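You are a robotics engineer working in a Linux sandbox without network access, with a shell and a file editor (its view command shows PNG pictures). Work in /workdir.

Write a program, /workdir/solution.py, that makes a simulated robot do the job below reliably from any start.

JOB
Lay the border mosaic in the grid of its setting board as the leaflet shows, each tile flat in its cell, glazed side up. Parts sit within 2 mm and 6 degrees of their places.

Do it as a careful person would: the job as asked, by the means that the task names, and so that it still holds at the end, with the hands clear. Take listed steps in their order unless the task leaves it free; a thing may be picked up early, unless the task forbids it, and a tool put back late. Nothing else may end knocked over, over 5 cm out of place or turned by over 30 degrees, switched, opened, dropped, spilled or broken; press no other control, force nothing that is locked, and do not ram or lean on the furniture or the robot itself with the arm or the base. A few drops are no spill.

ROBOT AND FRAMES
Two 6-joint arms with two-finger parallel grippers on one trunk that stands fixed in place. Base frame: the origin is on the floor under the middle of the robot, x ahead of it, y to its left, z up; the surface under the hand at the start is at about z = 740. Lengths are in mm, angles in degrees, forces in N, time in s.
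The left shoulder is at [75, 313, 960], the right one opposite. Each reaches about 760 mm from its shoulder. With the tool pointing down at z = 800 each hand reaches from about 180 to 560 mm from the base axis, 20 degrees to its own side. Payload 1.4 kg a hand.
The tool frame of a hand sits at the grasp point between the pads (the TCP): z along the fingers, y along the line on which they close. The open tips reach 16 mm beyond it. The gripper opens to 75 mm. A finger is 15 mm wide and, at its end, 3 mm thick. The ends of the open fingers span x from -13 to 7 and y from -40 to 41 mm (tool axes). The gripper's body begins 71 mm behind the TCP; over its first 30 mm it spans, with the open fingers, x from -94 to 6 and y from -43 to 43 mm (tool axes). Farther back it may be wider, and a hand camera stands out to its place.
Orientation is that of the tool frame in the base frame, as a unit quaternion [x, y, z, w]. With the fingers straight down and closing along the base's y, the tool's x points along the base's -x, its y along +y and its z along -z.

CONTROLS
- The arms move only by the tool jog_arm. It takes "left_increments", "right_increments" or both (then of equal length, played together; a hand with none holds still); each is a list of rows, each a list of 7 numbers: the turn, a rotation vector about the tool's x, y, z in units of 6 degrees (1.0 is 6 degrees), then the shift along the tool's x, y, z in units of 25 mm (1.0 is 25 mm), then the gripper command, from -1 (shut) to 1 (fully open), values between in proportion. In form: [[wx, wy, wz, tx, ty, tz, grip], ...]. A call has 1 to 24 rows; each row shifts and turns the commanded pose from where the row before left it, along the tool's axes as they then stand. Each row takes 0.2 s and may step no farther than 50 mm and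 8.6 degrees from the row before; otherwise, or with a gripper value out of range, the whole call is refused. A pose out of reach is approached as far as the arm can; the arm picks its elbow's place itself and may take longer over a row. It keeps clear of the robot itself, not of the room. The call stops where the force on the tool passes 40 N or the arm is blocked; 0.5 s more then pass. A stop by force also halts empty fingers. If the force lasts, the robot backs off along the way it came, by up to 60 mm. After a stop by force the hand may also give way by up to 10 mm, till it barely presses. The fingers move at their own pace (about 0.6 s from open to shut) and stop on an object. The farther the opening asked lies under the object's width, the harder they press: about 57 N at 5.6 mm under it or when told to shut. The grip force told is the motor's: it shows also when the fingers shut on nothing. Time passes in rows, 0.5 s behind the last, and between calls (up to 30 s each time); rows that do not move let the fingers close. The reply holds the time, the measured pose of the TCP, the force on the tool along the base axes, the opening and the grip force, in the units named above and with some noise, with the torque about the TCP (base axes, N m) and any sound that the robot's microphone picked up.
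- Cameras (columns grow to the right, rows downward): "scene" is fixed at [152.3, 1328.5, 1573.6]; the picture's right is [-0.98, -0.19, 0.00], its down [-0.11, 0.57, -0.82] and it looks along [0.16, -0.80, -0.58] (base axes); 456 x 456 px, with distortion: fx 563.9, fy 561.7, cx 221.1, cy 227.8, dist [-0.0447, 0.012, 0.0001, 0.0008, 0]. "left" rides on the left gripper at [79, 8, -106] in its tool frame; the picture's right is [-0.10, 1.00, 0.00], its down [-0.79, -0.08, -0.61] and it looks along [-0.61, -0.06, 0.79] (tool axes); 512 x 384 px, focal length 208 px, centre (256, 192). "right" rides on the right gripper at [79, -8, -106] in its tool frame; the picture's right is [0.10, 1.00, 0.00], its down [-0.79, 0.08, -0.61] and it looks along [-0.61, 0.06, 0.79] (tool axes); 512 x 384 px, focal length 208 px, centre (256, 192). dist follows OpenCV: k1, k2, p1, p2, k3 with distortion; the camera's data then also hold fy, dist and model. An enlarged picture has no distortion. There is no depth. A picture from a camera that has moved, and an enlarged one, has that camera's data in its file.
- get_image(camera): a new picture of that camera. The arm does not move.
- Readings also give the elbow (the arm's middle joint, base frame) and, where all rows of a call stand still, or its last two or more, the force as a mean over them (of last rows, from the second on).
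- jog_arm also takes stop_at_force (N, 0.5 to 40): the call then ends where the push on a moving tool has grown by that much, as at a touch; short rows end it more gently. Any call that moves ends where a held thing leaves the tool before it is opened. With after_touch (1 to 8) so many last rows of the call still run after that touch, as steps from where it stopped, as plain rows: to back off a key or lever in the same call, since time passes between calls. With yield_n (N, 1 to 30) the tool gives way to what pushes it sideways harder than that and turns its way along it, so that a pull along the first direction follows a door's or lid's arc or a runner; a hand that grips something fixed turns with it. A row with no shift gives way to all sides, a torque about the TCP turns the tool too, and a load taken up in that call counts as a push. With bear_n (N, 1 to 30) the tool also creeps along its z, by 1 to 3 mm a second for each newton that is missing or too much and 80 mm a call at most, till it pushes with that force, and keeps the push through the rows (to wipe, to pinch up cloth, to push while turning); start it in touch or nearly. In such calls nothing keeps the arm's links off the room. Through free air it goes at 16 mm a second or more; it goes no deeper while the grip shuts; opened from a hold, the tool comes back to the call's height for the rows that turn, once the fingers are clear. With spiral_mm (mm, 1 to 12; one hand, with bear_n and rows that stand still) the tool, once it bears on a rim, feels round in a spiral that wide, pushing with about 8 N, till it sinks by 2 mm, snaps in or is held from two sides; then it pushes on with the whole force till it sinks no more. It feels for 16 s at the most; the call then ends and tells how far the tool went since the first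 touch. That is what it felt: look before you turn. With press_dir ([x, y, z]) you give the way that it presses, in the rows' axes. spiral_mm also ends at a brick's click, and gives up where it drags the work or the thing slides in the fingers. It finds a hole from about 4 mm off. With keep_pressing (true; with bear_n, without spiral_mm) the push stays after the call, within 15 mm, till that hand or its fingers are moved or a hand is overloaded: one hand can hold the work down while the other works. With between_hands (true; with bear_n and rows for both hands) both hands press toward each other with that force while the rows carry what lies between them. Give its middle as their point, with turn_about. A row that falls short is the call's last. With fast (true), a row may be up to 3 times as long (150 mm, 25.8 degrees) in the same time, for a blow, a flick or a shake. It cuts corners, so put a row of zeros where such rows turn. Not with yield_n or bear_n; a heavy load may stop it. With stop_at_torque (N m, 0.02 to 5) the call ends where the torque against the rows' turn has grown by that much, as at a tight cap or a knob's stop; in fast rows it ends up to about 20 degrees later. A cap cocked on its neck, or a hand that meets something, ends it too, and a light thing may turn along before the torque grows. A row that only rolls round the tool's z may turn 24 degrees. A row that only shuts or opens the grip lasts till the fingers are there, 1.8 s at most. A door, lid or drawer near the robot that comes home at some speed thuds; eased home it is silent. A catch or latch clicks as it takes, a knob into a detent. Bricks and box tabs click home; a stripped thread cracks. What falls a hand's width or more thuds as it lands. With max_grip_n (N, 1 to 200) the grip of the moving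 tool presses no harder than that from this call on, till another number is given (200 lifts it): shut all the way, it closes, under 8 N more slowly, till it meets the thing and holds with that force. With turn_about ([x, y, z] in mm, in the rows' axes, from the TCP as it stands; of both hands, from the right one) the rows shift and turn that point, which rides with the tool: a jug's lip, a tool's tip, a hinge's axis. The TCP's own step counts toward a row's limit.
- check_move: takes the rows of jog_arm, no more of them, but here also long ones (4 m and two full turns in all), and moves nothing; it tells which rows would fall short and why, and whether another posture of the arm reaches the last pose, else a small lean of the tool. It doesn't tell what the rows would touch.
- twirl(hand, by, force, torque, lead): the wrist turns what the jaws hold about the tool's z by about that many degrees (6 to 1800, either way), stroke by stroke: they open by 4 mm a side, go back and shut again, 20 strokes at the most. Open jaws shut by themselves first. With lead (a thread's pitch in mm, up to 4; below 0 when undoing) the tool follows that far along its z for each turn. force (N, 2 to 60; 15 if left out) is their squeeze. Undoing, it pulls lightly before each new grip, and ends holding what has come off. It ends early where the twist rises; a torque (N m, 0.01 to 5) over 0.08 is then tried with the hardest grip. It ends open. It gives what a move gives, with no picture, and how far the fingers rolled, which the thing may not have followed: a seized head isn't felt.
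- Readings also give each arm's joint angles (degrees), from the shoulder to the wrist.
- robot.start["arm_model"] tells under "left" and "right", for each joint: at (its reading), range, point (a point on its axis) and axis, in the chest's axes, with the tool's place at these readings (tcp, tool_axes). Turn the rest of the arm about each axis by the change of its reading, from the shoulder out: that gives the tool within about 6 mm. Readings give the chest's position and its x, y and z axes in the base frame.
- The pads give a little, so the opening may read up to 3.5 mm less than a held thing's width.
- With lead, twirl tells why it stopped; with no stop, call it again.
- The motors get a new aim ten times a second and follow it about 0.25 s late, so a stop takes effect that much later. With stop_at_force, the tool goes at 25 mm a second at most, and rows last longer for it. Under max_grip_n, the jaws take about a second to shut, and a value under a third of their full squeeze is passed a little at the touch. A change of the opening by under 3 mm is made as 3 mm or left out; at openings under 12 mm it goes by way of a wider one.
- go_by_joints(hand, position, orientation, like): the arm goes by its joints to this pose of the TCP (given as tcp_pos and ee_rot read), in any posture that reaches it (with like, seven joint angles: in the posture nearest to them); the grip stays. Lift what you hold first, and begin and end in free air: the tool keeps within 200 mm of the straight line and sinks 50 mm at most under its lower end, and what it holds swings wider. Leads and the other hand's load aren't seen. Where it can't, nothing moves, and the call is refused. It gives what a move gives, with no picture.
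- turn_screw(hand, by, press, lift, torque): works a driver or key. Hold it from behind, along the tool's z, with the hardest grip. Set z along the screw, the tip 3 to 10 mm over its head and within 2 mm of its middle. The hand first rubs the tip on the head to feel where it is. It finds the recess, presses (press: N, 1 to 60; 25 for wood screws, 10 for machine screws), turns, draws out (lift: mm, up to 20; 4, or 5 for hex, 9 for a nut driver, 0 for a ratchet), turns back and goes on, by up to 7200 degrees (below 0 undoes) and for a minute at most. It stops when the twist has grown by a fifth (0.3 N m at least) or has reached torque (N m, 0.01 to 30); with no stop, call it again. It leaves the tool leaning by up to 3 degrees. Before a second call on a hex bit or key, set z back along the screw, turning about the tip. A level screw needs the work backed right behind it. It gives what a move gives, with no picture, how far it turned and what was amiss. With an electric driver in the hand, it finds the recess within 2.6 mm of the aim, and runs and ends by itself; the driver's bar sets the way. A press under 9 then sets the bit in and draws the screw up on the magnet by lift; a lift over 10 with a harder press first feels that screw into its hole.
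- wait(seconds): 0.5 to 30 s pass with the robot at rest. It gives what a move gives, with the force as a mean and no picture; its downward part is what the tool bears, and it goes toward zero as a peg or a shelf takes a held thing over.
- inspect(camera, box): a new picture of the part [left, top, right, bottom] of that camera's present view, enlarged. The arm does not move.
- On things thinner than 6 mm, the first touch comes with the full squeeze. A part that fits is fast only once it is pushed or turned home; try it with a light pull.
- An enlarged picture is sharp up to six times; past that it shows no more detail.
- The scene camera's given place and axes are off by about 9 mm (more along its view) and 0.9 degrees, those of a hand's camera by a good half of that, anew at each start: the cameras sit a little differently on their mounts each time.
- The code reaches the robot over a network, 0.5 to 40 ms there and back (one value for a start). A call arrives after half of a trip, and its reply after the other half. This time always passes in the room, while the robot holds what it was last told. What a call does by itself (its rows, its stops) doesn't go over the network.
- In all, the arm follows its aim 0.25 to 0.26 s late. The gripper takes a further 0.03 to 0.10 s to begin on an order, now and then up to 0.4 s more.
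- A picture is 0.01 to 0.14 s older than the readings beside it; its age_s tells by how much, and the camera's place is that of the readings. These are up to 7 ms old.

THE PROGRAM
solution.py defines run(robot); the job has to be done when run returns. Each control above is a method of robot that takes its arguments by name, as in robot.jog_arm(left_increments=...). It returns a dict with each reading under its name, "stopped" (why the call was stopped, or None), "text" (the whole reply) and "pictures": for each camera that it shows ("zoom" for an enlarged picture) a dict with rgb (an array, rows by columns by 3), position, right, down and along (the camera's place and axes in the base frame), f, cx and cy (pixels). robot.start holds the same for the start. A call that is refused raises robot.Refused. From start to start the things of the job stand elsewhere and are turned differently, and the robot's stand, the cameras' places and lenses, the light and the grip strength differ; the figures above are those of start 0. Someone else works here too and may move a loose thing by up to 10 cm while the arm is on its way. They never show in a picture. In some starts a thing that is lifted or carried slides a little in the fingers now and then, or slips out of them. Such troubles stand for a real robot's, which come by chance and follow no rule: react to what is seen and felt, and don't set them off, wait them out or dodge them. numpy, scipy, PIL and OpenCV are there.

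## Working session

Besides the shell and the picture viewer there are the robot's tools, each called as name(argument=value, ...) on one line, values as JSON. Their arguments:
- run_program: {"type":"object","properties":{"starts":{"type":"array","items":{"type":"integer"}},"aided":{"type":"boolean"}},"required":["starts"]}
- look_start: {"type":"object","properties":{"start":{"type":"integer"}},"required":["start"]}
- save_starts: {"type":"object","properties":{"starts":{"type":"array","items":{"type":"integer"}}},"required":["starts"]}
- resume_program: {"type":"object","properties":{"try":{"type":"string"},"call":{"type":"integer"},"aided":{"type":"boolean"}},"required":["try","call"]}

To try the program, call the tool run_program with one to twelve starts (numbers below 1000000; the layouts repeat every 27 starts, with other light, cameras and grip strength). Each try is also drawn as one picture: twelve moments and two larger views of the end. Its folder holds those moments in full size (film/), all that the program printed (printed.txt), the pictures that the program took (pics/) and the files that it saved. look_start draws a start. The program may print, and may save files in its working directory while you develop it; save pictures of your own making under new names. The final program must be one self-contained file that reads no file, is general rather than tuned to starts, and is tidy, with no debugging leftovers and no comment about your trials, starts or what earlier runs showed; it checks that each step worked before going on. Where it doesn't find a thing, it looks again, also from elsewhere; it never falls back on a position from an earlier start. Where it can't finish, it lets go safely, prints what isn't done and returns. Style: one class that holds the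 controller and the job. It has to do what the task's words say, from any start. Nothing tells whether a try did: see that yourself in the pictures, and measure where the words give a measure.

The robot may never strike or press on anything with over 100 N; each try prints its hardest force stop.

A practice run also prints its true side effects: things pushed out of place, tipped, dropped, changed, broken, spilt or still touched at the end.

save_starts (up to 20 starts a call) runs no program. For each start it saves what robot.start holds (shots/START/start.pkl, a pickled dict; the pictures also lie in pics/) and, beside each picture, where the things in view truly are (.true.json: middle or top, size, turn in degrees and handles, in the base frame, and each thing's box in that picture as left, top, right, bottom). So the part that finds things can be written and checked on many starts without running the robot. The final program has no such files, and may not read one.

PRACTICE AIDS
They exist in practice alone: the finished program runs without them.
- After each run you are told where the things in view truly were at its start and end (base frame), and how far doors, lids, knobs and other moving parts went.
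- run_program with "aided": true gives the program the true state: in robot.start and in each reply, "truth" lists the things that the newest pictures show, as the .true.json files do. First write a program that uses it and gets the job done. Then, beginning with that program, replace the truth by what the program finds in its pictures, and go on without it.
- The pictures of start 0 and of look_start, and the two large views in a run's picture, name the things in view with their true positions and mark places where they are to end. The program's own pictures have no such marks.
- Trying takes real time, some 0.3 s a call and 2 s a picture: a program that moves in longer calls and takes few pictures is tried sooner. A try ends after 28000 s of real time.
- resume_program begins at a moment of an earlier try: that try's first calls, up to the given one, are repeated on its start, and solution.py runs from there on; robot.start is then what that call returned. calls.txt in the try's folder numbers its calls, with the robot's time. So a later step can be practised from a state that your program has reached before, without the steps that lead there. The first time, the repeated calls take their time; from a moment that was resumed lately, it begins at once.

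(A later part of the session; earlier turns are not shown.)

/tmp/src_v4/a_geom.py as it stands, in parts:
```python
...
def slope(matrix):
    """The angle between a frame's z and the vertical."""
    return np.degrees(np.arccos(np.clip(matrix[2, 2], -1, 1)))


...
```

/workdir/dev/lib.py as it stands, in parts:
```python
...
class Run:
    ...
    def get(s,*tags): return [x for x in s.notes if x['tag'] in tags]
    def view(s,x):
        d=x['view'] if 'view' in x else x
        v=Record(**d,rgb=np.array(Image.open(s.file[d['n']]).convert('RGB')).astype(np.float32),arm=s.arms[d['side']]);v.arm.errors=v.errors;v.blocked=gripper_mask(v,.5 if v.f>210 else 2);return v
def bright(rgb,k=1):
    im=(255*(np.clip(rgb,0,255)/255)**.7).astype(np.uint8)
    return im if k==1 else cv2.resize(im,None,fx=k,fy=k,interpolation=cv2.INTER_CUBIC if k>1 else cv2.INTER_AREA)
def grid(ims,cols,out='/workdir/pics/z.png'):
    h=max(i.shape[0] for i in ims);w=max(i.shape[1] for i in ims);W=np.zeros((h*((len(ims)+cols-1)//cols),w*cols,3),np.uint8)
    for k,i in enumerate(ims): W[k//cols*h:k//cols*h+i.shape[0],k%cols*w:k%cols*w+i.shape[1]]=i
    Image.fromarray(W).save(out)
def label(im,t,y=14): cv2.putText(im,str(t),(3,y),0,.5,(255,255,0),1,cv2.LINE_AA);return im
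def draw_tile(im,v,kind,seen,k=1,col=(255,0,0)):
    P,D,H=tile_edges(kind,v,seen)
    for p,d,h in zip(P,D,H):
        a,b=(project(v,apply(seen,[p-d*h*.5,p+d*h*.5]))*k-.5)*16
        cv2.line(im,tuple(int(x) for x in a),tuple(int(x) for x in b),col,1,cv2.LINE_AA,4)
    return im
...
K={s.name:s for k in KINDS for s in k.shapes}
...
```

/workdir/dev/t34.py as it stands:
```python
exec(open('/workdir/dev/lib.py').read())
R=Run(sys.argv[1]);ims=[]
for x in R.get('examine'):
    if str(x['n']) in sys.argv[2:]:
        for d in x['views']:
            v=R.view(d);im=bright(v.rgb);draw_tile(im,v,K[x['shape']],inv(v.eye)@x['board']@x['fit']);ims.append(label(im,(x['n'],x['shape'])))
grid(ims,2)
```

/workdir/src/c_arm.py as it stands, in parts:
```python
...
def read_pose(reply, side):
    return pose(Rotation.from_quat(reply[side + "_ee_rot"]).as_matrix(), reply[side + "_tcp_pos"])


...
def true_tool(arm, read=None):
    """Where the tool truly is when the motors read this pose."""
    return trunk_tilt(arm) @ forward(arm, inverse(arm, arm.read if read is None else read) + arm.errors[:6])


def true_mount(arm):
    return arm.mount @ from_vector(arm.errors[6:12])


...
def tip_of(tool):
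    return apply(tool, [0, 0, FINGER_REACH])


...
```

```bash
cd /workdir && cat > dev/t35.py <<'EOF'
exec(open('/workdir/dev/lib.py').read())
R=Run(sys.argv[1]);ns=[int(a) for a in sys.argv[2:]];ims=[]
for x in R.get('load','locate','match','observe','search','identify'):
    if x['n'] in ns:
        v=R.view(x);im=bright(v.rgb)
        if x['tag']=='load': draw_tile(im,v,K[x['kind']],inv(true_mount(v.arm))@x['fit'])
        elif x['tag']=='observe':
            for k,p,s,c in x['found']: draw_tile(im,v,K[k],inv(v.eye)@p)
        else: draw_tile(im,v,K[x.get('shape',x['kind'])],inv(v.eye)@x.get('fit',x.get('pose')))
        ims.append(label(im,f"{x['tag']} {x['n']}"))
grid(ims,2 if len(ims)<7 else 3)
EOF
python3 dev/t35.py 024_start12 2345 2349 2350 2360 2383 2386
```

```text
(no output)
```

View /workdir/pics/z.png

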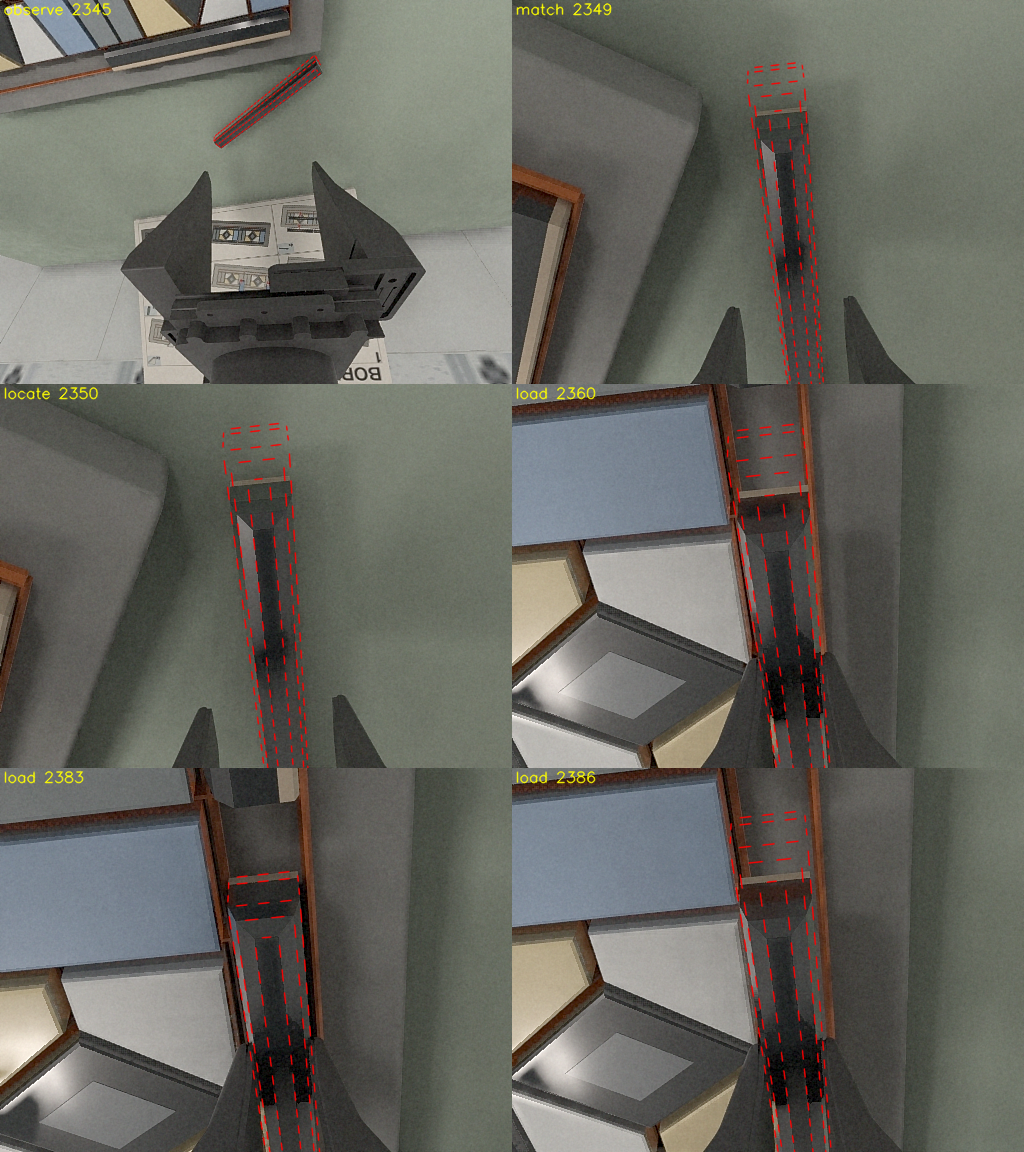

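```bash
cd /workdir && grep -v "line up\|check_move" runs/024_start12/log.txt | cut -c1-200 | awk '($1>=86 && $1<113) || ($1>=142 && $1<170) || ($1>=239 && $1<260)|| ($1>=761 && $1<810)'; python3 dev/t35.py 024_start12 104 112 127 162 169 259 463 470 538
```

```text
  86  109.6 TILE lozenge [ 703.5  -117.    738.16  164.92] None
  86  109.6 DRAG right 35.00 [-106.07 -106.07    0.  ]
  90  117.0    match [4.5 3. ] 0.80 0.64
  94  120.4    match [-13.5   4.5] 0.79 0.61
  99  124.9    match [15. -3.] 0.80 0.63
 104  129.2    match [ 6. -3.] 0.78 0.64
 104  129.2 TROUBLE Trouble the lozenge isn't where it was
 104  129.2 -- advance lozenge
 105  130.6   ! jog_arm None s far as the arm can: row 1 (row 1: the arm is stretched; short by 10.0 mm and 0.0 degrees) | right joints allow a turn about the tool's z of: [0.0, 0.0] | chest position:
 108  136.6 SEARCH lozenge [ 715.5  -115.5   738.16] lozenge [ 703.5  -114.    738.16  169.77] 0.86
 112  140.2       hypo lozenge 0 0.69 0.62 0.19 0.11 0.89 [-0.96 -0.07 -0.11  1.46 -5.04 -1.66]
 112  140.2       hypo lozenge 0 0.69 0.62 0.19 0.11 0.89 [-0.96 -0.07 -0.11  1.46 -5.04 -1.66]
 112  140.2       hypo lozenge on its side 0 0.28 0.00 0.24 2.53 0.26 [ 1.73 -5.62  2.53 -1.21  1.03 -0.59]
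 112  140.2       hypo lozenge on its side 0 0.28 0.00 0.24 2.53 0.26 [ 1.73 -5.62  2.53 -1.21  1.03 -0.59]
 112  140.2       hypo lozenge on its side 180 0.28 0.00 0.18 1.89 0.20 [ 0.97  3.72  1.89  4.73 -0.79  1.22]
 112  140.2       hypo lozenge on its side 180 0.28 0.00 0.18 1.89 0.20 [ 0.97  3.72  1.89  4.73 -0.79  1.22]
 112  140.2       hypo lozenge upside down 0 0.53 0.07 0.18 0.28 0.49 [ 1.67  0.71 -0.28  2.24 -0.98  3.71]
 112  140.2       hypo lozenge upside down 0 0.53 0.07 0.18 0.28 0.49 [ 1.67  0.71 -0.28  2.24 -0.98  3.71]
 112  140.2 FOUND lozenge [ 688.45 -128.47  738.05] 80.73 5.25 0.89
 142  187.2 TILE lozenge [743.47 467.87 738.16 101.86] None
 142  187.2 DRAG left 45.00 [-144.89   38.82    0.  ]
 145  193.7    match [3.  1.5] 0.82 0.56
 149  196.9    match [0. 0.] 0.78 0.56
 152  201.2    touch [751.4  470.7  751.05] [-2.1, -1.1, 2.6]
 153  203.4    touch [755.24 472.15 749.74] [-3.9, -0.7, 5.6]
 154  205.5    touch [756.21 472.17 749.53] [-2.2, -0.2, 6.5]
 156  212.2    rub to [626.48 503.76 736.47] [6.2, -1.2, 5.6]
 157  213.9    rub to [608.56 510.85 735.54] [1.6, -2.2, 7.9]
 158  215.1 -- advance lozenge
 162  222.5 TROUBLE Trouble the lozenge isn't where it was
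 162  222.5 -- advance lozenge
 166  226.0 SEARCH lozenge [601.58 508.19 738.16] lozenge on its side [ 732.08  469.19  738.16 -138.5 ] 0.54
 169  230.7       hypo lozenge 0 0.69 0.01 0.52 0.51 0.87 [ 0.65 -1.16  0.51 -0.49 -1.05  0.31]
 169  230.7       hypo lozenge 0 0.69 0.01 0.52 0.51 0.87 [ 0.65 -1.16  0.51 -0.49 -1.05  0.31]
 169  230.7       hypo lozenge on its side 0 0.39 0.05 0.18 2.16 0.29 [ 1.7  -2.75  2.16  1.39 -0.33 -1.04]
 169  230.7       hypo lozenge on its side 0 0.39 0.05 0.18 2.16 0.29 [ 1.7  -2.75  2.16  1.39 -0.33 -1.04]
 169  230.7       hypo lozenge on its side 180 0.39 0.05 0.09 0.57 0.21 [-0.27  1.12  0.57 -0.92  0.47 -1.64]
 169  230.7       hypo lozenge on its side 180 0.39 0.05 0.09 0.57 0.21 [-0.27  1.12  0.57 -0.92  0.47 -1.64]
 169  230.7       hypo lozenge upside down 0 0.59 0.00 0.52 0.88 0.82 [ 2.94  3.08  0.88 -0.25 -0.22  5.55]
 169  230.7       hypo lozenge upside down 0 0.59 0.00 0.52 0.88 0.82 [ 2.94  3.08  0.88 -0.25 -0.22  5.55]
 169  230.7 FOUND lozenge [749.58 468.57 738.67] 102.18 1.16 0.87
 239  319.9       hypo lozenge 0 0.70 0.57 0.35 1.40 1.06 [-0.48  0.85 -1.4  -1.01  3.01 -0.49]
 239  319.9       hypo lozenge 0 0.70 0.57 0.35 1.40 1.06 [-0.48  0.85 -1.4  -1.01  3.01 -0.49]
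 239  319.9       hypo lozenge on its side 0 0.18 0.08 0.12 1.76 0.16 [-2.81  1.84  1.76 -0.59  1.48  2.35]
 239  319.9       hypo lozenge on its side 0 0.18 0.08 0.12 1.76 0.16 [-2.81  1.84  1.76 -0.59  1.48  2.35]
 239  319.9       hypo lozenge on its side 180 0.18 0.08 0.26 1.27 0.30 [ 1.32 -1.92  1.27  1.69 -2.58  0.18]
 239  319.9       hypo lozenge on its side 180 0.18 0.08 0.26 1.27 0.30 [ 1.32 -1.92  1.27  1.69 -2.58  0.18]
 239  319.9       hypo lozenge upside down 0 0.58 0.00 0.24 1.67 0.53 [ 1.36  5.16  1.67  0.25  3.69 -0.53]
 239  319.9       hypo lozenge upside down 0 0.58 0.00 0.24 1.67 0.53 [ 1.36  5.16  1.67  0.25  3.69 -0.53]
 239  319.9 FOUND lozenge [ 691.71 -124.85  736.76] 169.25 3.17 1.06
 239  319.9    truth ('lozenge tile', [686.0, -117.0, 745.0], -9.0, 0, [740.0, 751.0])
 239  319.9 -- advance lozenge
 239  319.9 TILE lozenge [ 689.33 -127.7   738.16  169.25] None
 239  319.9 DRAG right 35.00 [-144.89  -38.82    0.  ]
 244  331.8    touch [ 695.75 -125.38  749.72] [-2.6, -0.1, 5.2]
 245  333.9    touch [ 696.97 -124.55  749.09] [-4.0, -1.0, 6.5]
 246  336.1    touch [ 697.26 -124.44  749.12] [-2.5, -2.0, 6.5]
 248  342.8    rub to [ 573.18 -161.63  736.93] [5.5, 2.2, 4.1]
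 249  344.5    rub to [ 550.56 -165.46  737.2 ] [5.5, 1.3, 5.4]
 250  345.6 -- advance lozenge
 255  353.1 SEARCH lozenge [ 544.44 -166.52  738.16] lozenge on its side [ 455.94 -118.52  738.16   46.63] 0.74
 259  357.3       hypo lozenge 0 0.36 0.42 0.12 3.16 0.64 [-2.   -0.09 10.93  0.36  1.03 -0.12]
 259  357.3       hypo lozenge 0 0.36 0.42 0.10 0.73 0.62 [  0.83  -0.49  10.27  -1.78 -25.05   1.56]
 259  357.3       hypo lozenge on its side 0 0.89 0.95 0.43 1.13 1.11 [ 0.29  1.23  5.8  -0.57  0.46  1.33]
 259  357.3       hypo lozenge on its side 0 0.89 0.95 0.07 0.15 0.75 [ -0.36   0.63   6.08 -53.22   0.52   3.82]
 259  357.3       hypo lozenge on its side 180 0.89 0.95 0.41 2.35 1.10 [ 1.66 -3.75  2.35 -7.23  2.04  2.15]
 259  357.3       hypo lozenge on its side 180 0.89 0.95 0.08 0.03 0.76 [ 0.66 -0.71  5.47 52.64 -0.8   1.75]
 259  357.3       hypo lozenge upside down 0 0.27 0.00 0.19 0.92 0.32 [ 0.31 -2.    8.4   1.68 -1.42  1.19]
 259  357.3       hypo lozenge upside down 0 0.27 0.00 0.11 0.76 0.24 [-0.07 -0.46  8.15 25.11 17.5  -3.94]
 259  357.3 FOUND lozenge on its side [ 450.64 -117.11  743.96] -131.34 0.73 1.11
 259  357.3    truth ('narrow bar tile', [445.0, -90.0, 745.0], -40.0, 0, [740.0, 751.0])
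 259  357.3 -- advance lozenge
 259  357.3 TILE lozenge on its side [ 452.56 -115.83  738.16 -131.34] None
 259  357.3 FERRY right 0 30.52 11.00 [ 423.67 -143.14  741.98   24.24  -17.4   -69.84]
 761  925.1       hypo white corner 0 0.86 0.99 0.69 0.87 1.48 [ 0.18  0.62 -0.87  0.58  1.21  1.44]
 761  925.1       hypo white corner 0 0.86 0.99 0.69 0.87 1.48 [ 0.18  0.62 -0.87  0.58  1.21  1.44]
 761  925.1       hypo white corner on its side 0 0.81 0.95 0.26 1.54 0.91 [-2.05 -1.52  1.54 -1.12  2.68  1.52]
 761  925.1       hypo white corner on its side 0 0.81 0.95 0.26 1.54 0.91 [-2.05 -1.52  1.54 -1.12  2.68  1.52]
 761  925.1       hypo white corner on its side 180 0.81 0.95 0.16 1.90 0.80 [-0.19  0.69 -1.9  -2.58 -2.99 -0.17]
 761  925.1       hypo white corner on its side 180 0.81 0.95 0.16 1.90 0.80 [-0.19  0.69 -1.9  -2.58 -2.99 -0.17]
 761  925.1       hypo white corner upside down 0 0.61 0.00 0.51 0.93 0.81 [ 0.04 -0.05 -0.93 -0.9   2.49 -4.22]
 761  925.1       hypo white corner upside down 0 0.61 0.00 0.51 0.93 0.81 [ 0.04 -0.05 -0.93 -0.9   2.49 -4.22]
 761  925.1 FOUND white corner [ 346.72 -182.78  737.3 ] -135.78 1.34 1.48
 761  925.1    truth ('corner tile', [338.0, -183.0, 745.0], 44.0, 0, [740.0, 751.0])
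 761  925.1 -- advance white corner
 761  925.1 TILE white corner [ 346.37 -182.97  738.16 -135.78] None
 765  925.1 FERRY right 0 3.50 30.50 [ 311.17  -35.7   739.4    -0.     -0.   -165.78]
 769  930.5    locate [-0.94 -0.19 -1.24  0.11  0.49  0.02] 0.48
 781  939.7   ! jog_arm stopped in row 1 (right hand): the force on the tool passed its limit at 42 N (the readings are from after the stop); the commanded pose is now the measured one .0001], [0.0, 1
 782  941.7 TROUBLE Trouble the right hand was stopped: stopped in row 1 (right hand): the force on the tool passed its limit at 42 N (the readings are from after the stop); the commanded pose is now 
 782  941.7 -- advance white corner
 782  941.7 TILE white corner [ 346.91 -182.18  736.93 -135.76] None
 786  941.7 FERRY right 0 3.50 30.50 [ 311.17  -35.7   739.4    -0.     -0.   -165.76]
 789  944.9    locate [ 0.17 -1.32  0.11  0.05 -0.15 -3.6 ] 0.30
 801  954.0    gripped 37.70 of 30.50 [ 4.02 -0.13 -1.11  0.5   1.35  0.03]
 803  956.0 TROUBLE Trouble the white corner wasn't gripped by its sides
 803  956.0 -- advance white corner
 806  958.5 SEARCH white corner [ 345.86 -181.36  738.16] white corner [ 341.36 -185.86  738.16 -143.25] 0.94
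 809  961.0       hypo white corner 0 0.93 1.00 0.61 1.47 1.44 [-1.43  0.19 -1.47  0.29 -1.51  3.71]
 809  961.0       hypo white corner 0 0.93 1.00 0.61 1.47 1.44 [-1.43  0.19 -1.47  0.29 -1.51  3.71]
 809  961.0       hypo white corner on its side 0 0.88 0.97 0.29 3.07 0.97 [-1.1  -0.49  3.07 -3.71  0.77  1.5 ]
 809  961.0       hypo white corner on its side 0 0.88 0.97 0.29 3.07 0.97 [-1.1  -0.49  3.07 -3.71  0.77  1.5 ]
 809  961.0       hypo white corner on its side 180 0.88 0.97 0.17 1.31 0.85 [-0.5  -0.23  1.31 -2.1  -0.14  0.72]
 809  961.0       hypo white corner on its side 180 0.88 0.97 0.17 1.31 0.85 [-0.5  -0.23  1.31 -2.1  -0.14  0.72]
 809  961.0       hypo white corner upside down 0 0.66 0.00 0.22 2.16 0.55 [ 0.91 -0.97  2.16 -0.05 -0.42  1.21]
 809  961.0       hypo white corner upside down 0 0.66 0.00 0.22 2.16 0.55 [ 0.91 -0.97  2.16 -0.05 -0.42  1.21]
 809  961.0 FOUND white corner [ 341.12 -185.15  736.7 ] -139.54 1.54 1.44
 809  961.0    truth ('corner tile', [333.0, -186.0, 745.0], 41.0, 0, [740.0, 751.0])
 809  961.0 -- advance white corner
 809  961.0 DRAG right 0.00 [20.   34.64  0.  ]
```

View /workdir/pics/z.png

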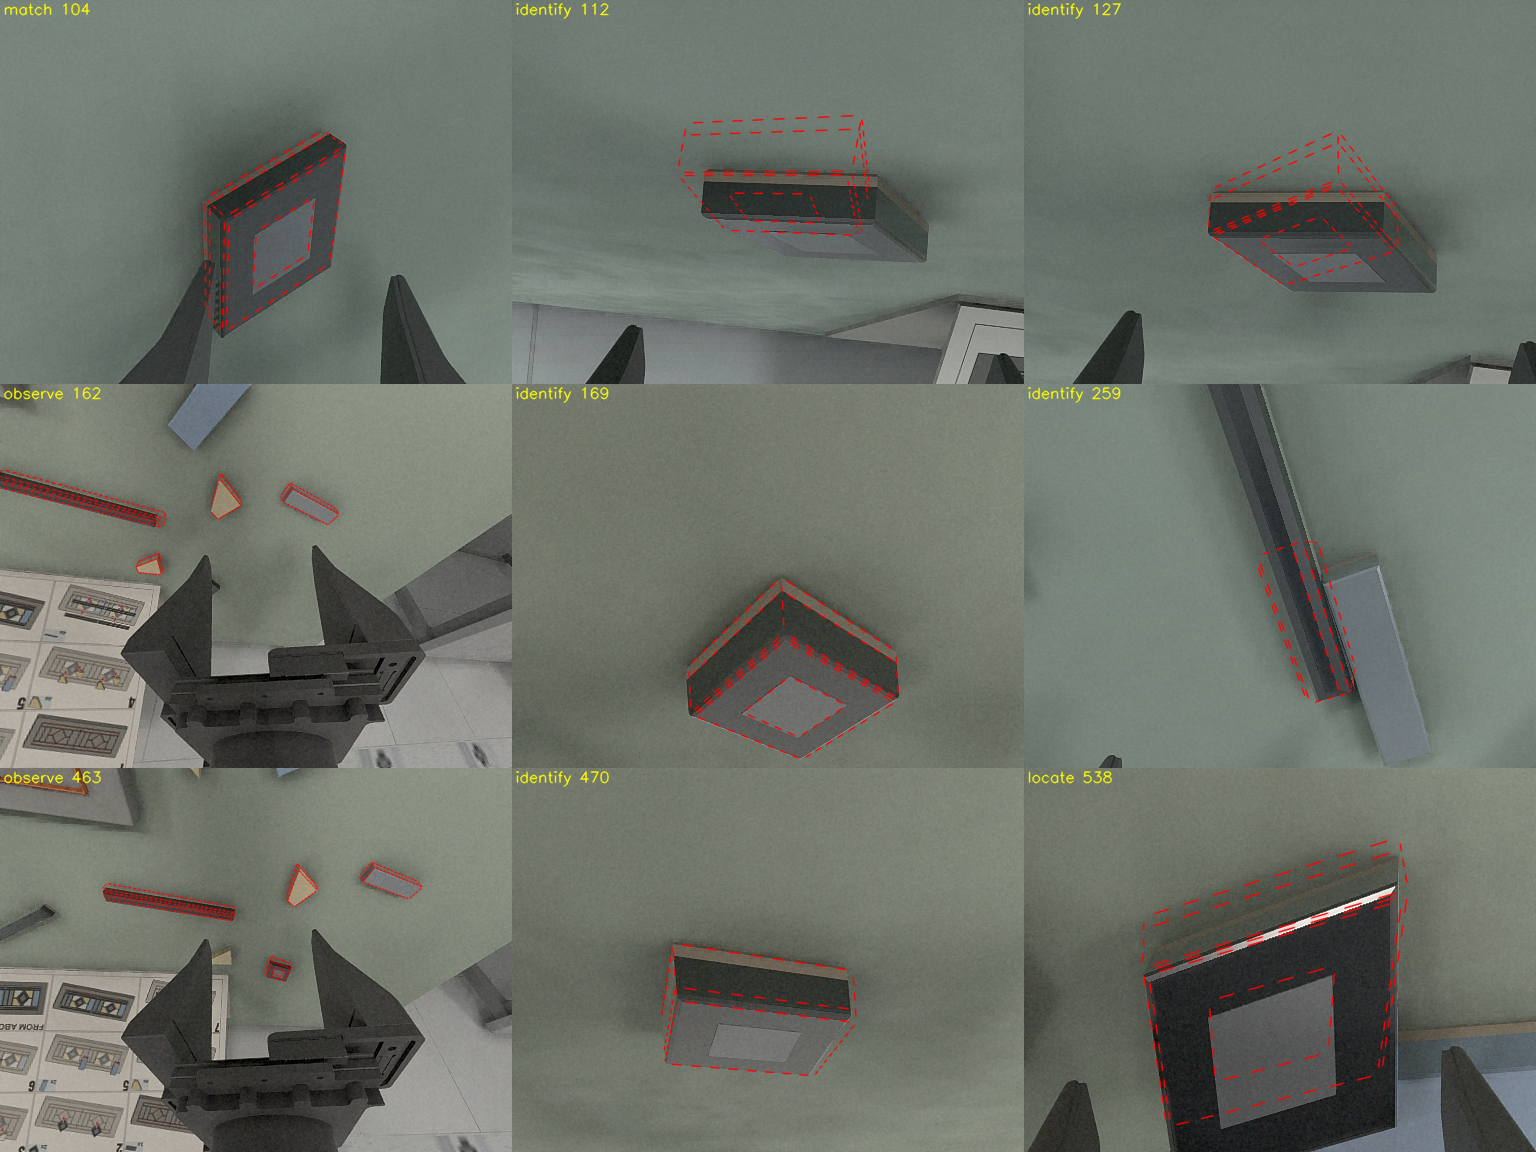

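```bash
cd /workdir && grep -v "line up\|check_move\|hypo" runs/024_start12/log.txt | cut -c1-200 | awk '($1>=2252 && $1<2291) || ($1>=446 && $1<463) || ($1>=500 && $1<517)|| ($1>=344 && $1<364)'; cat > /tmp/q.py <<'EOF'
exec(open('/workdir/dev/lib.py').read())
R=Run(sys.argv[1]);a,b=int(sys.argv[2]),int(sys.argv[3]);side=sys.argv[4];arm=R.arms[side];arm.errors=R.get('map')[0]['errors'][side=='right']
for x in R.get('call'):
    r=x['reply']
    if a<=x['n']<=b and side+'_tcp_pos' in r:
        T=true_tool(arm,read_pose(r,side));rows=x['args'].get(side+'_increments')
        print(x['n'],x['name'],len(rows) if rows else '',np.sum(rows,0)[3:6]*25 if rows else '',tip_of(T),round(180-slope(T),1),r[side+'_contact_force'],r[side+'_width'],[k for k in x['args'] if 'incr' not in k])
EOF
python3 /tmp/q.py 024_start12 765 803 right; python3 /tmp/q.py 024_start12 86 104 right
```

```text
 344  468.3 TILE lozenge [ 712.94 -110.02  738.16  169.77] None
 344  468.3 DRAG right 35.00 [-144.89  -38.82    0.  ]
 348  475.9    match [ 6. -3.] 0.81 0.66
 352  479.2    match [3. 0.] 0.80 0.61
 355  484.7    touch [ 732.03 -111.22  750.72] [1.0, -0.9, 5.1]
 356  486.8    touch [ 734.96 -110.79  749.86] [0.8, 0.4, 4.8]
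 357  488.9    touch [ 735.26 -110.58  749.51] [-5.9, -1.7, 6.9]
 359  495.6    rub to [ 584.55 -150.67  750.76] [2.8, 0.9, 0.2]
 360  496.7 -- advance lozenge
 363  502.4 TILE lozenge [ 586.2  -143.35  738.16  164.92] None
 363  502.4 FERRY right 20 3.50 36.02 [350.47  -4.78 739.4    0.     0.   134.92]
 446  591.1 TILE lozenge [748.64 468.29 738.16 106.71] None
 446  591.1 DRAG left 45.00 [-144.89  -38.82    0.  ]
 450  598.8    match [3.  1.5] 0.78 0.53
 453  604.3    touch [759.03 473.93 750.64] [-2.3, -0.8, 3.7]
 454  606.4    touch [762.42 473.9  749.82] [-3.0, -1.7, 5.9]
 455  608.5    touch [764.32 474.2  749.62] [-3.2, -0.8, 5.4]
 457  615.2    rub to [628.02 436.76 736.8 ] [5.6, 1.5, 3.5]
 458  616.6    rub to [617.78 434.53 736.57] [5.9, 1.0, 4.5]
 459  617.7 -- advance lozenge
 500  676.7 DRAG left 45.00 [-106.25  -28.47    0.  ]
 504  684.4    match [0.  1.5] 0.73 0.49
 507  689.9    touch [748.77 482.74 750.65] [-2.8, -1.2, 4.3]
 508  692.0    touch [753.33 483.44 750.06] [-1.2, 0.0, 5.7]
 509  694.1    touch [755.02 483.54 749.51] [-4.6, -1.0, 5.9]
 510  696.3    touch [756.09 484.37 750.19] [3.8, 1.1, 5.6]
 511  701.0    rub to [658.78 456.4  746.64] [3.3, 1.5, 6.6]
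 512  702.4    rub to [641.54 454.4  738.15] [6.0, 0.8, 3.8]
 513  703.5 -- advance lozenge
 516  709.6 TILE lozenge [676.58 463.61 738.16 121.26] None
 516  709.6 FERRY left 40 3.50 36.02 [460.77 417.87 739.4    0.     0.    91.26]
2252 2423.2 TILE pencil [622.6  330.73 738.16  84.46] None
2252 2423.2 DRAG left 20.00 [-106.07  106.07    0.  ]
2255 2428.7    match [0. 3.] 0.80 0.73
2258 2434.7    touch [623.11 333.25 751.48] [-3.6, -1.2, 5.6]
2259 2436.8    touch [623.53 333.29 751.54] [1.0, -0.7, 6.6]
2261 2443.7    rub to [540.87 428.28 737.16] [5.0, -4.0, 5.5]
2262 2445.6    rub to [511.18 446.39 737.71] [6.6, -2.7, 0.8]
2263 2446.8 -- advance pencil
2266 2450.3 TROUBLE Trouble the pencil isn't where it was
2266 2450.3 -- advance pencil
2269 2455.5 SEARCH pencil [516.53 439.8  738.16] pencil [621.53 343.8  738.16  86.63] 0.85
2273 2460.8 FOUND pencil [631.97 342.56 737.29] 85.75 2.53 1.34
2273 2460.8    truth ('pencil tile', [498.0, 220.0, 769.0], 90.0, 0, [762.0, 776.0])
2273 2460.8 -- advance pencil
2273 2460.8 TILE pencil [631.17 342.55 738.16  85.75] None
2273 2460.8 DRAG left 20.00 [-129.9   75.     0. ]
2277 2473.3    touch [633.6  344.41 748.21] [-3.1, -0.2, 1.7]
2278 2475.4    touch [637.38 343.54 740.53] [-3.8, -0.1, 3.8]
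2279 2477.5    touch [639.02 343.99 737.87] [0.0, 0.0, 7.2]
2280 2479.7    touch [638.92 343.99 737.78] [1.6, -1.0, 6.9]
2282 2486.6    rub to [533.75 412.2  736.06] [5.0, -3.3, 7.1]
2283 2488.5    rub to [501.51 422.54 736.14] [6.0, -2.2, 5.3]
2284 2489.6 -- advance pencil
2287 2494.6 SEARCH pencil [501.27 417.55 738.16] pencil [445.77 398.05 738.16 114.78] 0.91
2290 2499.1 FOUND pencil [445.47 397.2  737.11] 115.85 0.35 1.46
2290 2499.1    truth ('wide bar tile', [458.0, 277.0, 767.0], -90.0, 0, [762.0, 773.0])
2290 2499.1 -- advance pencil
2290 2499.1 TILE pencil [445.06 397.16 738.16 115.85] (6.5, 0, 12)
766 jog_arm 5 [16.63 -3.31 28.12] [ 342.5  -192.74  763.14] 0.3 [1.4, 1.0, -0.7] 37.8 []
767 wait   [ 342.16 -192.95  762.81] 0.2 [0.6, 0.8, 0.2] 37.8 ['seconds']
768 wait   [ 342.16 -192.95  762.81] 0.2 [1.3, 0.5, 0.2] 37.8 ['seconds']
770 jog_arm 1 [-2.84  1.27  8.01] [ 342.53 -190.04  753.42] 0.2 [-2.1, -1.7, 0.9] 37.8 []
771 jog_arm 1 [-0.7   0.06  1.04] [ 343.93 -189.14  752.02] 0.2 [-3.0, -1.7, 2.2] 37.8 []
772 jog_arm 1 [0.57 0.35 0.07] [ 343.81 -188.18  752.42] 0.2 [-0.2, 0.4, 0.0] 37.8 []
773 jog_arm 1 [ 1.08 -0.18  0.47] [ 342.79 -189.32  751.5 ] 0.3 [-0.6, -0.7, 0.8] 37.8 []
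774 jog_arm 2 [-0.73 -0.28 11.14] [ 342.42 -190.64  746.6 ] 0.4 [-2.9, 1.4, 20.6] 37.7 []
775 jog_arm 1 [-1.19  0.29  4.64] [ 339.8  -192.13  745.06] 1.2 [0.1, 4.1, 26.4] 37.7 []
776 jog_arm 1 [-3.16 -0.33  3.42] [ 338.73 -192.82  743.13] 1.6 [0.1, 3.9, 30.8] 37.7 []
777 jog_arm 1 [-3.87 -0.49  1.97] [ 338.24 -193.    741.94] 1.5 [-2.9, 4.3, 34.3] 37.5 []
778 jog_arm 1 [-4.16 -0.63  1.05] [ 338.29 -192.85  741.93] 1.5 [-3.1, 2.0, 35.4] 37.5 []
779 jog_arm 1 [-4.06 -0.64  1.05] [ 338.82 -192.63  742.06] 1.0 [-3.3, 1.7, 35.3] 37.7 []
780 jog_arm 1 [-3.78 -0.48  1.11] [ 339.13 -192.74  741.86] 1.0 [-3.2, 1.9, 36.7] 37.7 []
781 jog_arm 1 [-3.67 -0.27  0.98] [ 337.4  -196.1   747.38] 2.3 [-1.3, 0.4, 13.6] 37.8 []
782 wait   [ 337.4  -196.1   747.38] 2.3 [-0.8, 0.9, 13.4] 37.8 ['seconds']
787 jog_arm 3 [-5.62  0.4  -9.68] [ 343.09 -188.17  754.22] 0.8 [0.3, 0.4, 1.9] 37.8 []
788 wait   [ 342.99 -188.07  754.32] 0.8 [0.5, 0.8, -0.3] 37.8 ['seconds']
790 jog_arm 1 [0.7  0.7  1.63] [ 343.31 -187.62  752.38] 0.7 [-2.2, -0.4, -0.7] 37.8 []
791 jog_arm 1 [1.21 0.57 0.23] [ 342.72 -186.71  751.56] 0.2 [-1.3, -1.6, 1.6] 37.8 []
792 jog_arm 1 [ 1.48 -0.24 -0.29] [ 340.69 -188.94  750.49] 0.2 [0.9, 0.8, -0.4] 37.8 []
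793 jog_arm 1 [-0.64 -0.07 -1.16] [ 341.99 -188.09  751.07] 0.2 [0.8, 0.0, -1.3] 37.8 []
794 jog_arm 2 [-0.16  0.08 10.54] [ 342.55 -188.73  746.71] 0.5 [-1.4, 2.0, 17.4] 37.7 []
795 jog_arm 1 [0.13 0.69 4.7 ] [ 340.29 -190.27  745.46] 0.9 [-0.9, 3.5, 26.5] 37.7 []
796 jog_arm 1 [-1.73  0.43  3.73] [ 338.39 -191.24  743.28] 1.3 [1.0, 5.0, 30.1] 37.7 []
797 jog_arm 1 [-3.08  0.04  2.04] [ 337.65 -191.59  742.25] 1.4 [0.7, 3.4, 32.6] 37.7 []
798 jog_arm 1 [-3.57 -0.14  1.23] [ 337.82 -191.76  742.25] 0.9 [0.4, 4.3, 35.1] 37.7 []
799 jog_arm 1 [-3.65  0.06  1.18] [ 337.81 -191.55  742.05] 0.9 [-1.5, 1.3, 36.0] 37.7 []
800 jog_arm 1 [-3.53 -0.05  1.04] [ 338.05 -191.4   741.98] 1.2 [-2.2, 2.3, 37.8] 37.7 []
801 jog_arm 1 [-3.27 -0.01  1.04] [ 338.35 -191.39  741.65] 1.4 [-1.6, 2.0, 39.5] 37.7 []
802 jog_arm 1 [0. 0. 0.] [ 338.39 -191.5   741.67] 1.4 [-2.1, 1.7, 39.6] 37.7 []
803 jog_arm 3 [  1.7   -0.14 -19.97] [ 347.93 -183.57  748.81] 2.8 [0.8, 0.9, 1.7] 37.8 []
87 jog_arm 22 [146.51 177.47  77.05] [ 698.78 -112.5   777.77] 34.3 [9.2, 2.0, 0.0] 40.0 []
88 wait   [ 698.89 -112.29  776.73] 34.5 [6.3, 0.9, -0.7] 40.0 ['seconds']
89 wait   [ 698.89 -112.29  776.73] 34.5 [5.6, 0.5, -0.6] 40.0 ['seconds']
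91 jog_arm 4 [-5.17  3.47 -0.7 ] [ 701.08 -116.84  775.51] 34.7 [4.1, 1.2, -2.7] 40.0 []
92 wait   [ 702.12 -116.33  776.34] 34.7 [4.8, 1.7, -2.2] 40.0 ['seconds']
93 wait   [ 702.42 -116.24  776.41] 34.9 [4.0, 0.6, -3.3] 40.0 ['seconds']
95 jog_arm 3 [ 9.21 -2.04 -4.53] [ 702.2  -109.62  790.04] 37.2 [-10.5, -2.0, 2.0] 40.0 []
96 wait   [ 692.53 -110.18  779.62] 34.8 [-9.7, -1.7, 1.1] 40.0 ['seconds']
97 wait   [ 694.99 -109.77  782.04] 35.4 [-9.1, -2.1, 1.8] 40.0 ['seconds']
98 wait   [ 695.09 -109.67  782.04] 35.4 [-8.6, -1.7, 1.3] 40.0 ['seconds']
100 jog_arm 3 [-6.67  2.52  5.26] [ 700.17 -115.03  774.45] 34.2 [1.8, 0.9, -2.3] 40.0 []
101 wait   [ 702.33 -114.42  775.65] 34.7 [2.6, 0.1, -2.9] 40.0 ['seconds']
102 wait   [ 701.4  -114.52  773.76] 34.5 [2.8, 0.8, -2.9] 40.0 ['seconds']
103 wait   [ 701.4  -114.52  773.76] 34.5 [2.3, 0.1, -2.3] 40.0 ['seconds']
```

```bash
cd /workdir && python3 dev/t34.py 024_start12 1584 1718 1895
```

```text
(no output)
```

View /workdir/pics/z.png

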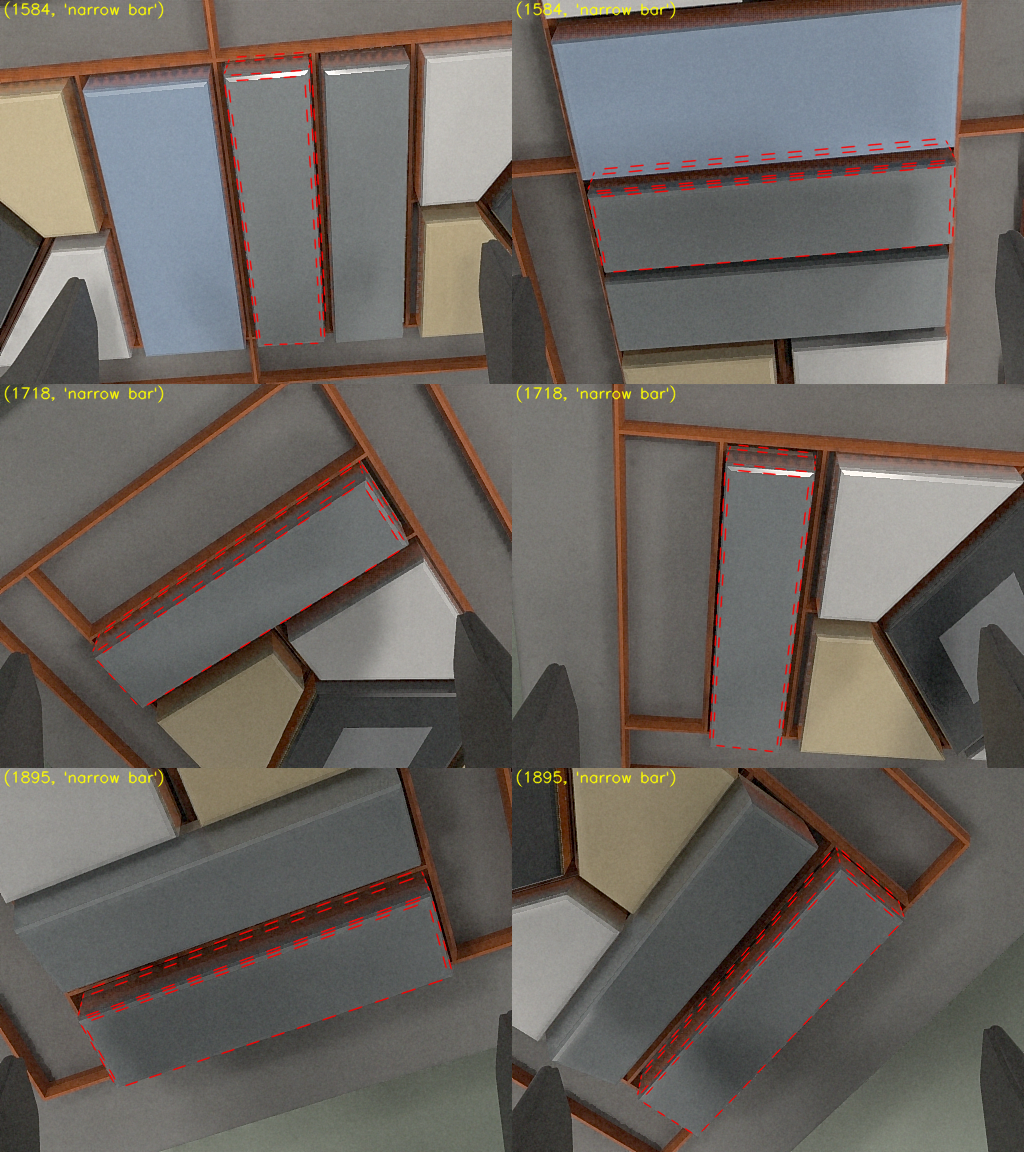

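```bash
cd /workdir && python3 /tmp/q.py 024_start12 1868 1888 left; python3 /tmp/q.py 024_start12 1686 1706 left;  python3 dev/t34.py 024_start12 1685 1699 1880
```

```text
1868 wait   [472.06  25.24 777.2 ] 7.5 [0.5, -0.8, 0.2] 62.9 ['seconds']
1871 jog_arm 1 [0. 0. 0.] [471.96  25.17 777.18] 7.3 [-0.3, 0.0, 0.4] 69.9 []
1872 jog_arm 3 [ -2.14  -1.31 -19.86] [470.88  25.8  794.2 ] 7.2 [-2.1, 1.1, -1.2] 69.9 []
1873 jog_arm 11 [45.25 13.98  3.15] [473.18  20.75 790.43] 0.7 [-3.4, 1.6, 0.2] 74.9 []
1874 wait   [473.2   20.76 790.55] 0.6 [-3.5, 3.0, 0.1] 74.9 ['seconds']
1877 jog_arm 10 [-34.85  -4.77   0.64] [471.53  21.84 788.72] 0.3 [2.8, -2.5, 0.1] 74.9 []
1878 wait   [471.31  21.93 788.4 ] 0.2 [-0.7, -0.1, 0.4] 74.9 ['seconds']
1881 jog_arm 3 [-0.64  3.14 13.04] [473.37  20.06 773.6 ] 0.4 [5.1, -5.6, -0.4] 35.1 []
1882 jog_arm 8 [0. 0. 0.] [473.05  20.9  770.39] 0.4 [-1.8, 0.7, 5.1] 0.0 ['bear_n', 'press_dir', 'keep_pressing']
1883 jog_arm 8 [0. 0. 0.] [473.05  20.9  770.19] 0.4 [-1.5, 1.2, 5.8] 0.0 ['bear_n', 'press_dir', 'keep_pressing']
1884 jog_arm 8 [-5.17  2.5  -0.22] [472.    18.46 770.18] 1.0 [-2.8, 2.4, 6.1] 0.0 ['bear_n', 'press_dir', 'keep_pressing']
1885 jog_arm 7 [-1.58  3.88 -0.29] [472.88  18.53 770.26] 2.0 [-4.1, 3.8, 6.0] 0.0 ['bear_n', 'press_dir', 'keep_pressing']
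1886 jog_arm 6 [-2.42  2.66 -0.3 ] [472.71  17.06 770.51] 2.5 [1.9, -0.1, 6.2] 0.0 ['bear_n', 'press_dir', 'keep_pressing']
1887 jog_arm 2 [  0.72  -1.85 -19.89] [478.95  11.9  784.13] 1.1 [-4.1, 2.8, 0.7] 0.0 []
1888 jog_arm 3 [ 8.03 -8.65 -3.93] [471.94  20.65 788.38] 0.7 [-2.1, 1.2, -0.5] 74.8 []
1686 jog_arm 12 [ 39.59 -18.79  13.83] [481.78  37.15 776.58] 0.3 [-5.7, 3.3, 0.6] 5.7 []
1687 jog_arm 8 [0. 0. 0.] [481.1   36.24 772.7 ] 0.3 [0.9, -0.6, 5.3] 0.0 ['bear_n', 'press_dir', 'keep_pressing']
1688 jog_arm 8 [0. 0. 0.] [481.19  36.11 772.41] 0.4 [-0.4, 0.7, 5.9] 0.0 ['bear_n', 'press_dir', 'keep_pressing']
1689 jog_arm 8 [ 5.56 -1.75  0.03] [480.83  30.57 771.64] 0.6 [-0.6, 0.7, 4.1] 0.0 ['bear_n', 'press_dir', 'keep_pressing']
1690 jog_arm 3 [  0.35   1.02 -20.  ] [480.69  29.4  787.49] 0.4 [6.3, -4.5, -0.8] 0.0 []
1691 jog_arm 3 [-6.97 12.24 -0.29] [471.68  40.26 788.14] 0.2 [1.7, -1.0, 0.3] 75.0 []
1692 wait   [471.68  40.37 788.14] 0.2 [2.5, -1.3, 0.3] 75.0 ['seconds']
1695 jog_arm 12 [-45.89  14.15  -1.39] [473.78  42.47 789.45] 0.4 [1.1, 0.1, 1.0] 75.0 []
1696 wait   [472.29  43.01 788.39] 0.2 [1.6, -0.4, 1.3] 75.0 ['seconds']
1697 wait   [472.18  43.01 788.29] 0.2 [1.1, -0.5, 1.1] 75.0 ['seconds']
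1700 jog_arm 12 [ 42.19 -21.94  11.27] [472.9   36.29 779.27] 0.2 [-6.1, 3.5, 1.2] 11.8 []
1701 jog_arm 8 [0. 0. 0.] [472.3   36.11 771.48] 0.2 [-0.5, 1.3, 0.8] 0.0 ['bear_n', 'press_dir', 'keep_pressing']
1702 jog_arm 8 [0. 0. 0.] [472.42  35.97 769.81] 0.1 [-1.4, 1.1, 5.7] 0.0 ['bear_n', 'press_dir', 'keep_pressing']
1703 jog_arm 8 [0. 0. 0.] [472.42  35.87 769.71] 0.1 [-1.2, 0.8, 6.2] 0.0 ['bear_n', 'press_dir', 'keep_pressing']
1704 jog_arm 6 [-0.38 -3.44 -0.2 ] [472.63  35.76 769.54] 0.7 [-4.9, 3.0, 6.5] 0.0 ['bear_n', 'press_dir', 'keep_pressing']
1705 jog_arm 6 [-0.39 -3.21 -0.23] [473.09  36.03 770.01] 1.3 [-4.4, 2.7, 5.7] 0.0 ['bear_n', 'press_dir', 'keep_pressing']
1706 jog_arm 5 [ 0.87 -2.85 -0.2 ] [472.78  35.48 770.3 ] 1.8 [-4.0, 3.2, 5.7] 0.0 ['bear_n', 'press_dir', 'keep_pressing']
```

View /workdir/pics/z.png

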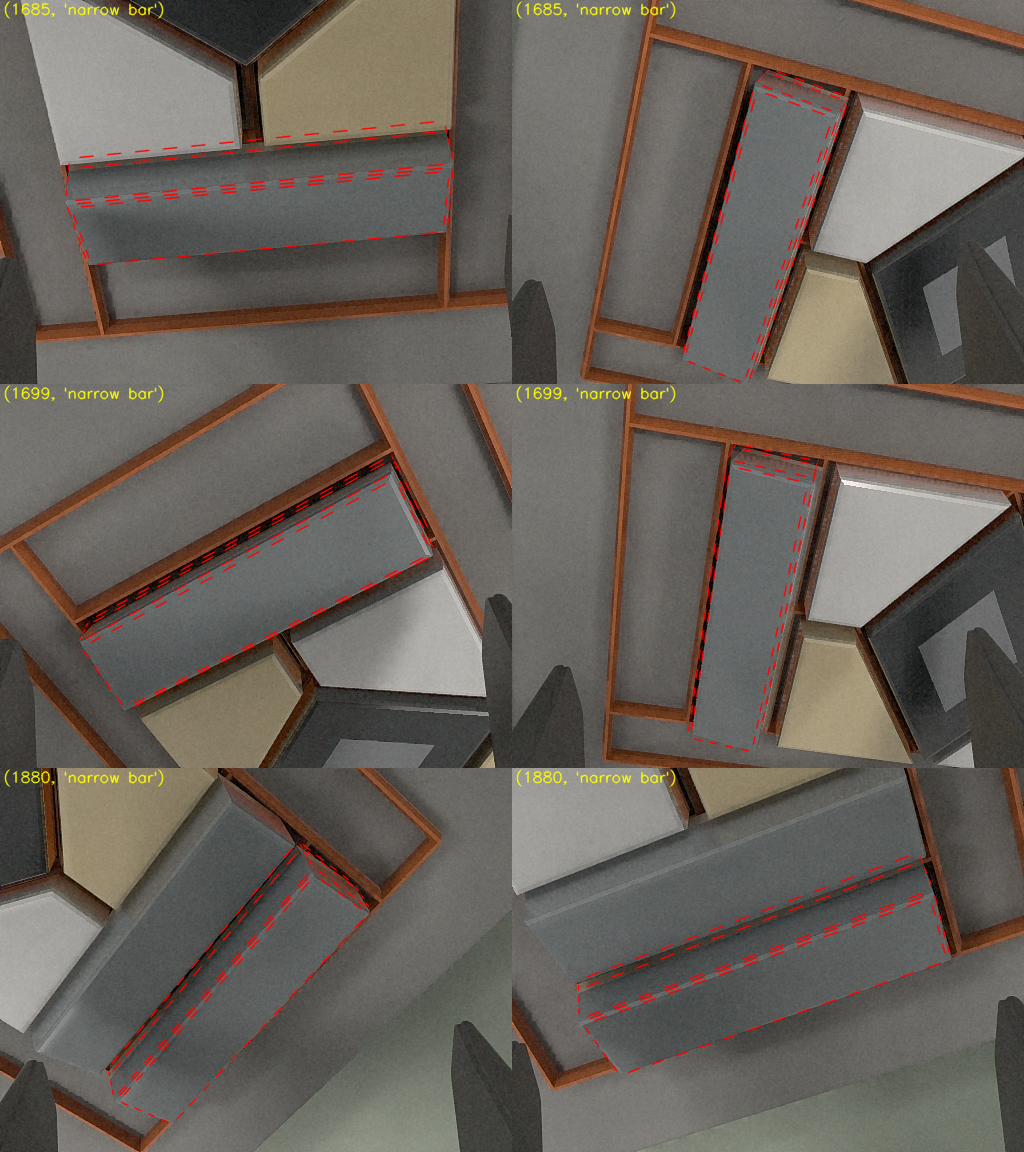

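```bash
cd /workdir && grep -v "check_move\|hypo" runs/024_start12/log.txt | cut -c1-150 | awk '($1>=1794 && $1<1872)'; cat > dev/t36.py <<'EOF'
exec(open('/workdir/dev/lib.py').read())
R=Run(sys.argv[1]);a,b=int(sys.argv[2]),int(sys.argv[3]);ns=[n for n in R.file if a<=n<=b];print(ns)
ns=[ns[int(i)] for i in np.unique(np.linspace(0,len(ns)-1,int(sys.argv[4]) if len(sys.argv)>4 else 6).round())]
grid([label(bright(np.array(Image.open(R.file[n]).convert('RGB'))),n) for n in ns],2 if len(ns)<5 else 3)
EOF
python3 dev/t36.py 024_start12 1806 1870 6
```

```text
1794 1994.5 TILE narrow bar [415.54 -77.33 738.16 140.97] (3.5, 10, 64)
1797 1997.0    match [0.  1.5] 0.96 0.98
1798 1997.0    locate [-0.58  1.3  -0.12 -0.02 -0.08 -1.27] 0.44
1805 2003.0    gripped 62.90 of 64.00 [-1.44  1.43 -1.18  0.18  0.05  0.29]
1808 2007.6    load [-2.74  0.8   3.61] [ 0.16 -2.07 -0.04] 0.59 SLID
1809 2007.6    ribs 144 0.62 1 [ 0.11  0.73  0.96  0.05 -0.23  0.04]
1812 2010.3       line up 2 [-0.67  0.44 14.38  0.2   0.19  0.06] 0.71 1.76
1818 2015.2       line up 5 [ 0.99 -0.08  6.06 -0.13  0.02 -0.07] 1.03 -0.69
1820 2016.2    ribs 129 0.61 1 [ 1.22 -0.12  0.47  0.02 -0.21 -0.13]
1822 2017.8       line up 2 [ 0.19 -0.17  6.01 -0.07 -0.02  0.09] 0.24 -0.66
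1824 2018.9    ribs 127 0.60 1 [ 1.48 -0.59  0.16  0.01 -0.15 -0.21]
1826 2020.5       line up 2 [ 0.16 -0.37  6.22  0.08 -0.28  0.16] 0.39 -0.83
1828 2021.6    ribs 139 0.60 7 [ 3.74 -1.25 -0.08  0.06 -0.11 -0.22]
1829 2021.6    load [ 0.24 -0.03 -0.06] [0.08 0.42 0.06] 0.37 
1835 2027.0       line up 5 [-0.04  1.03  5.19  0.18 -0.01 -0.15] 1.05 0.21
1837 2028.0    ribs 132 0.59 9 [ 0.39  0.19  0.9  -0.03 -0.16 -0.17]
1839 2030.4       line up 2 [ 0.11  0.33  5.22  0.1  -0.07 -0.03] 0.33 0.15
1841 2031.4    ribs 127 0.62 4 [-1.09  1.29  1.02  0.05 -0.13  0.05]
1843 2033.3       line up 2 [ 0.12 -0.05  5.21 -0.12  0.12  0.1 ] 0.17 0.17
1845 2034.4    ribs 126 0.60 5 [-0.98  0.98  1.09  0.01 -0.09  0.05]
1846 2034.4    load [-0.73  0.27  0.82] [-0.36 -0.93 -0.14] 0.46 
1851 2039.0       line up 5 [ 0.3  -0.01  5.06  0.23  0.04  0.16] 0.39 0.37
1853 2040.0    ribs 146 0.69 1 [ 0.32  0.37  0.78  0.05 -0.1  -0.03]
1859 2044.6       line up 5 [-0.03  0.85  5.55 -0.14 -0.05  0.11] 0.87 -0.17
1861 2045.6    ribs 129 0.61 1 [-0.15  0.27  0.64  0.03 -0.09 -0.09]
1867 2050.2       line up 5 [-0.38  0.4   4.76 -0.24  0.2   0.33] 0.57 0.70
1869 2051.2    ribs 131 0.62 1 [-0.74  0.83  0.92  0.02 -0.08  0.04]
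1870 2051.2    load [ 0.35 -0.17 -0.57] [0.05 0.14 0.02] 0.53 
1870 2051.2    RELEASE 8 [ 0.15  0.11  6.97  0.18 -0.18 -0.34]
[1808, 1809, 1820, 1824, 1828, 1829, 1837, 1841, 1845, 1846, 1853, 1861, 1869, 1870]
```

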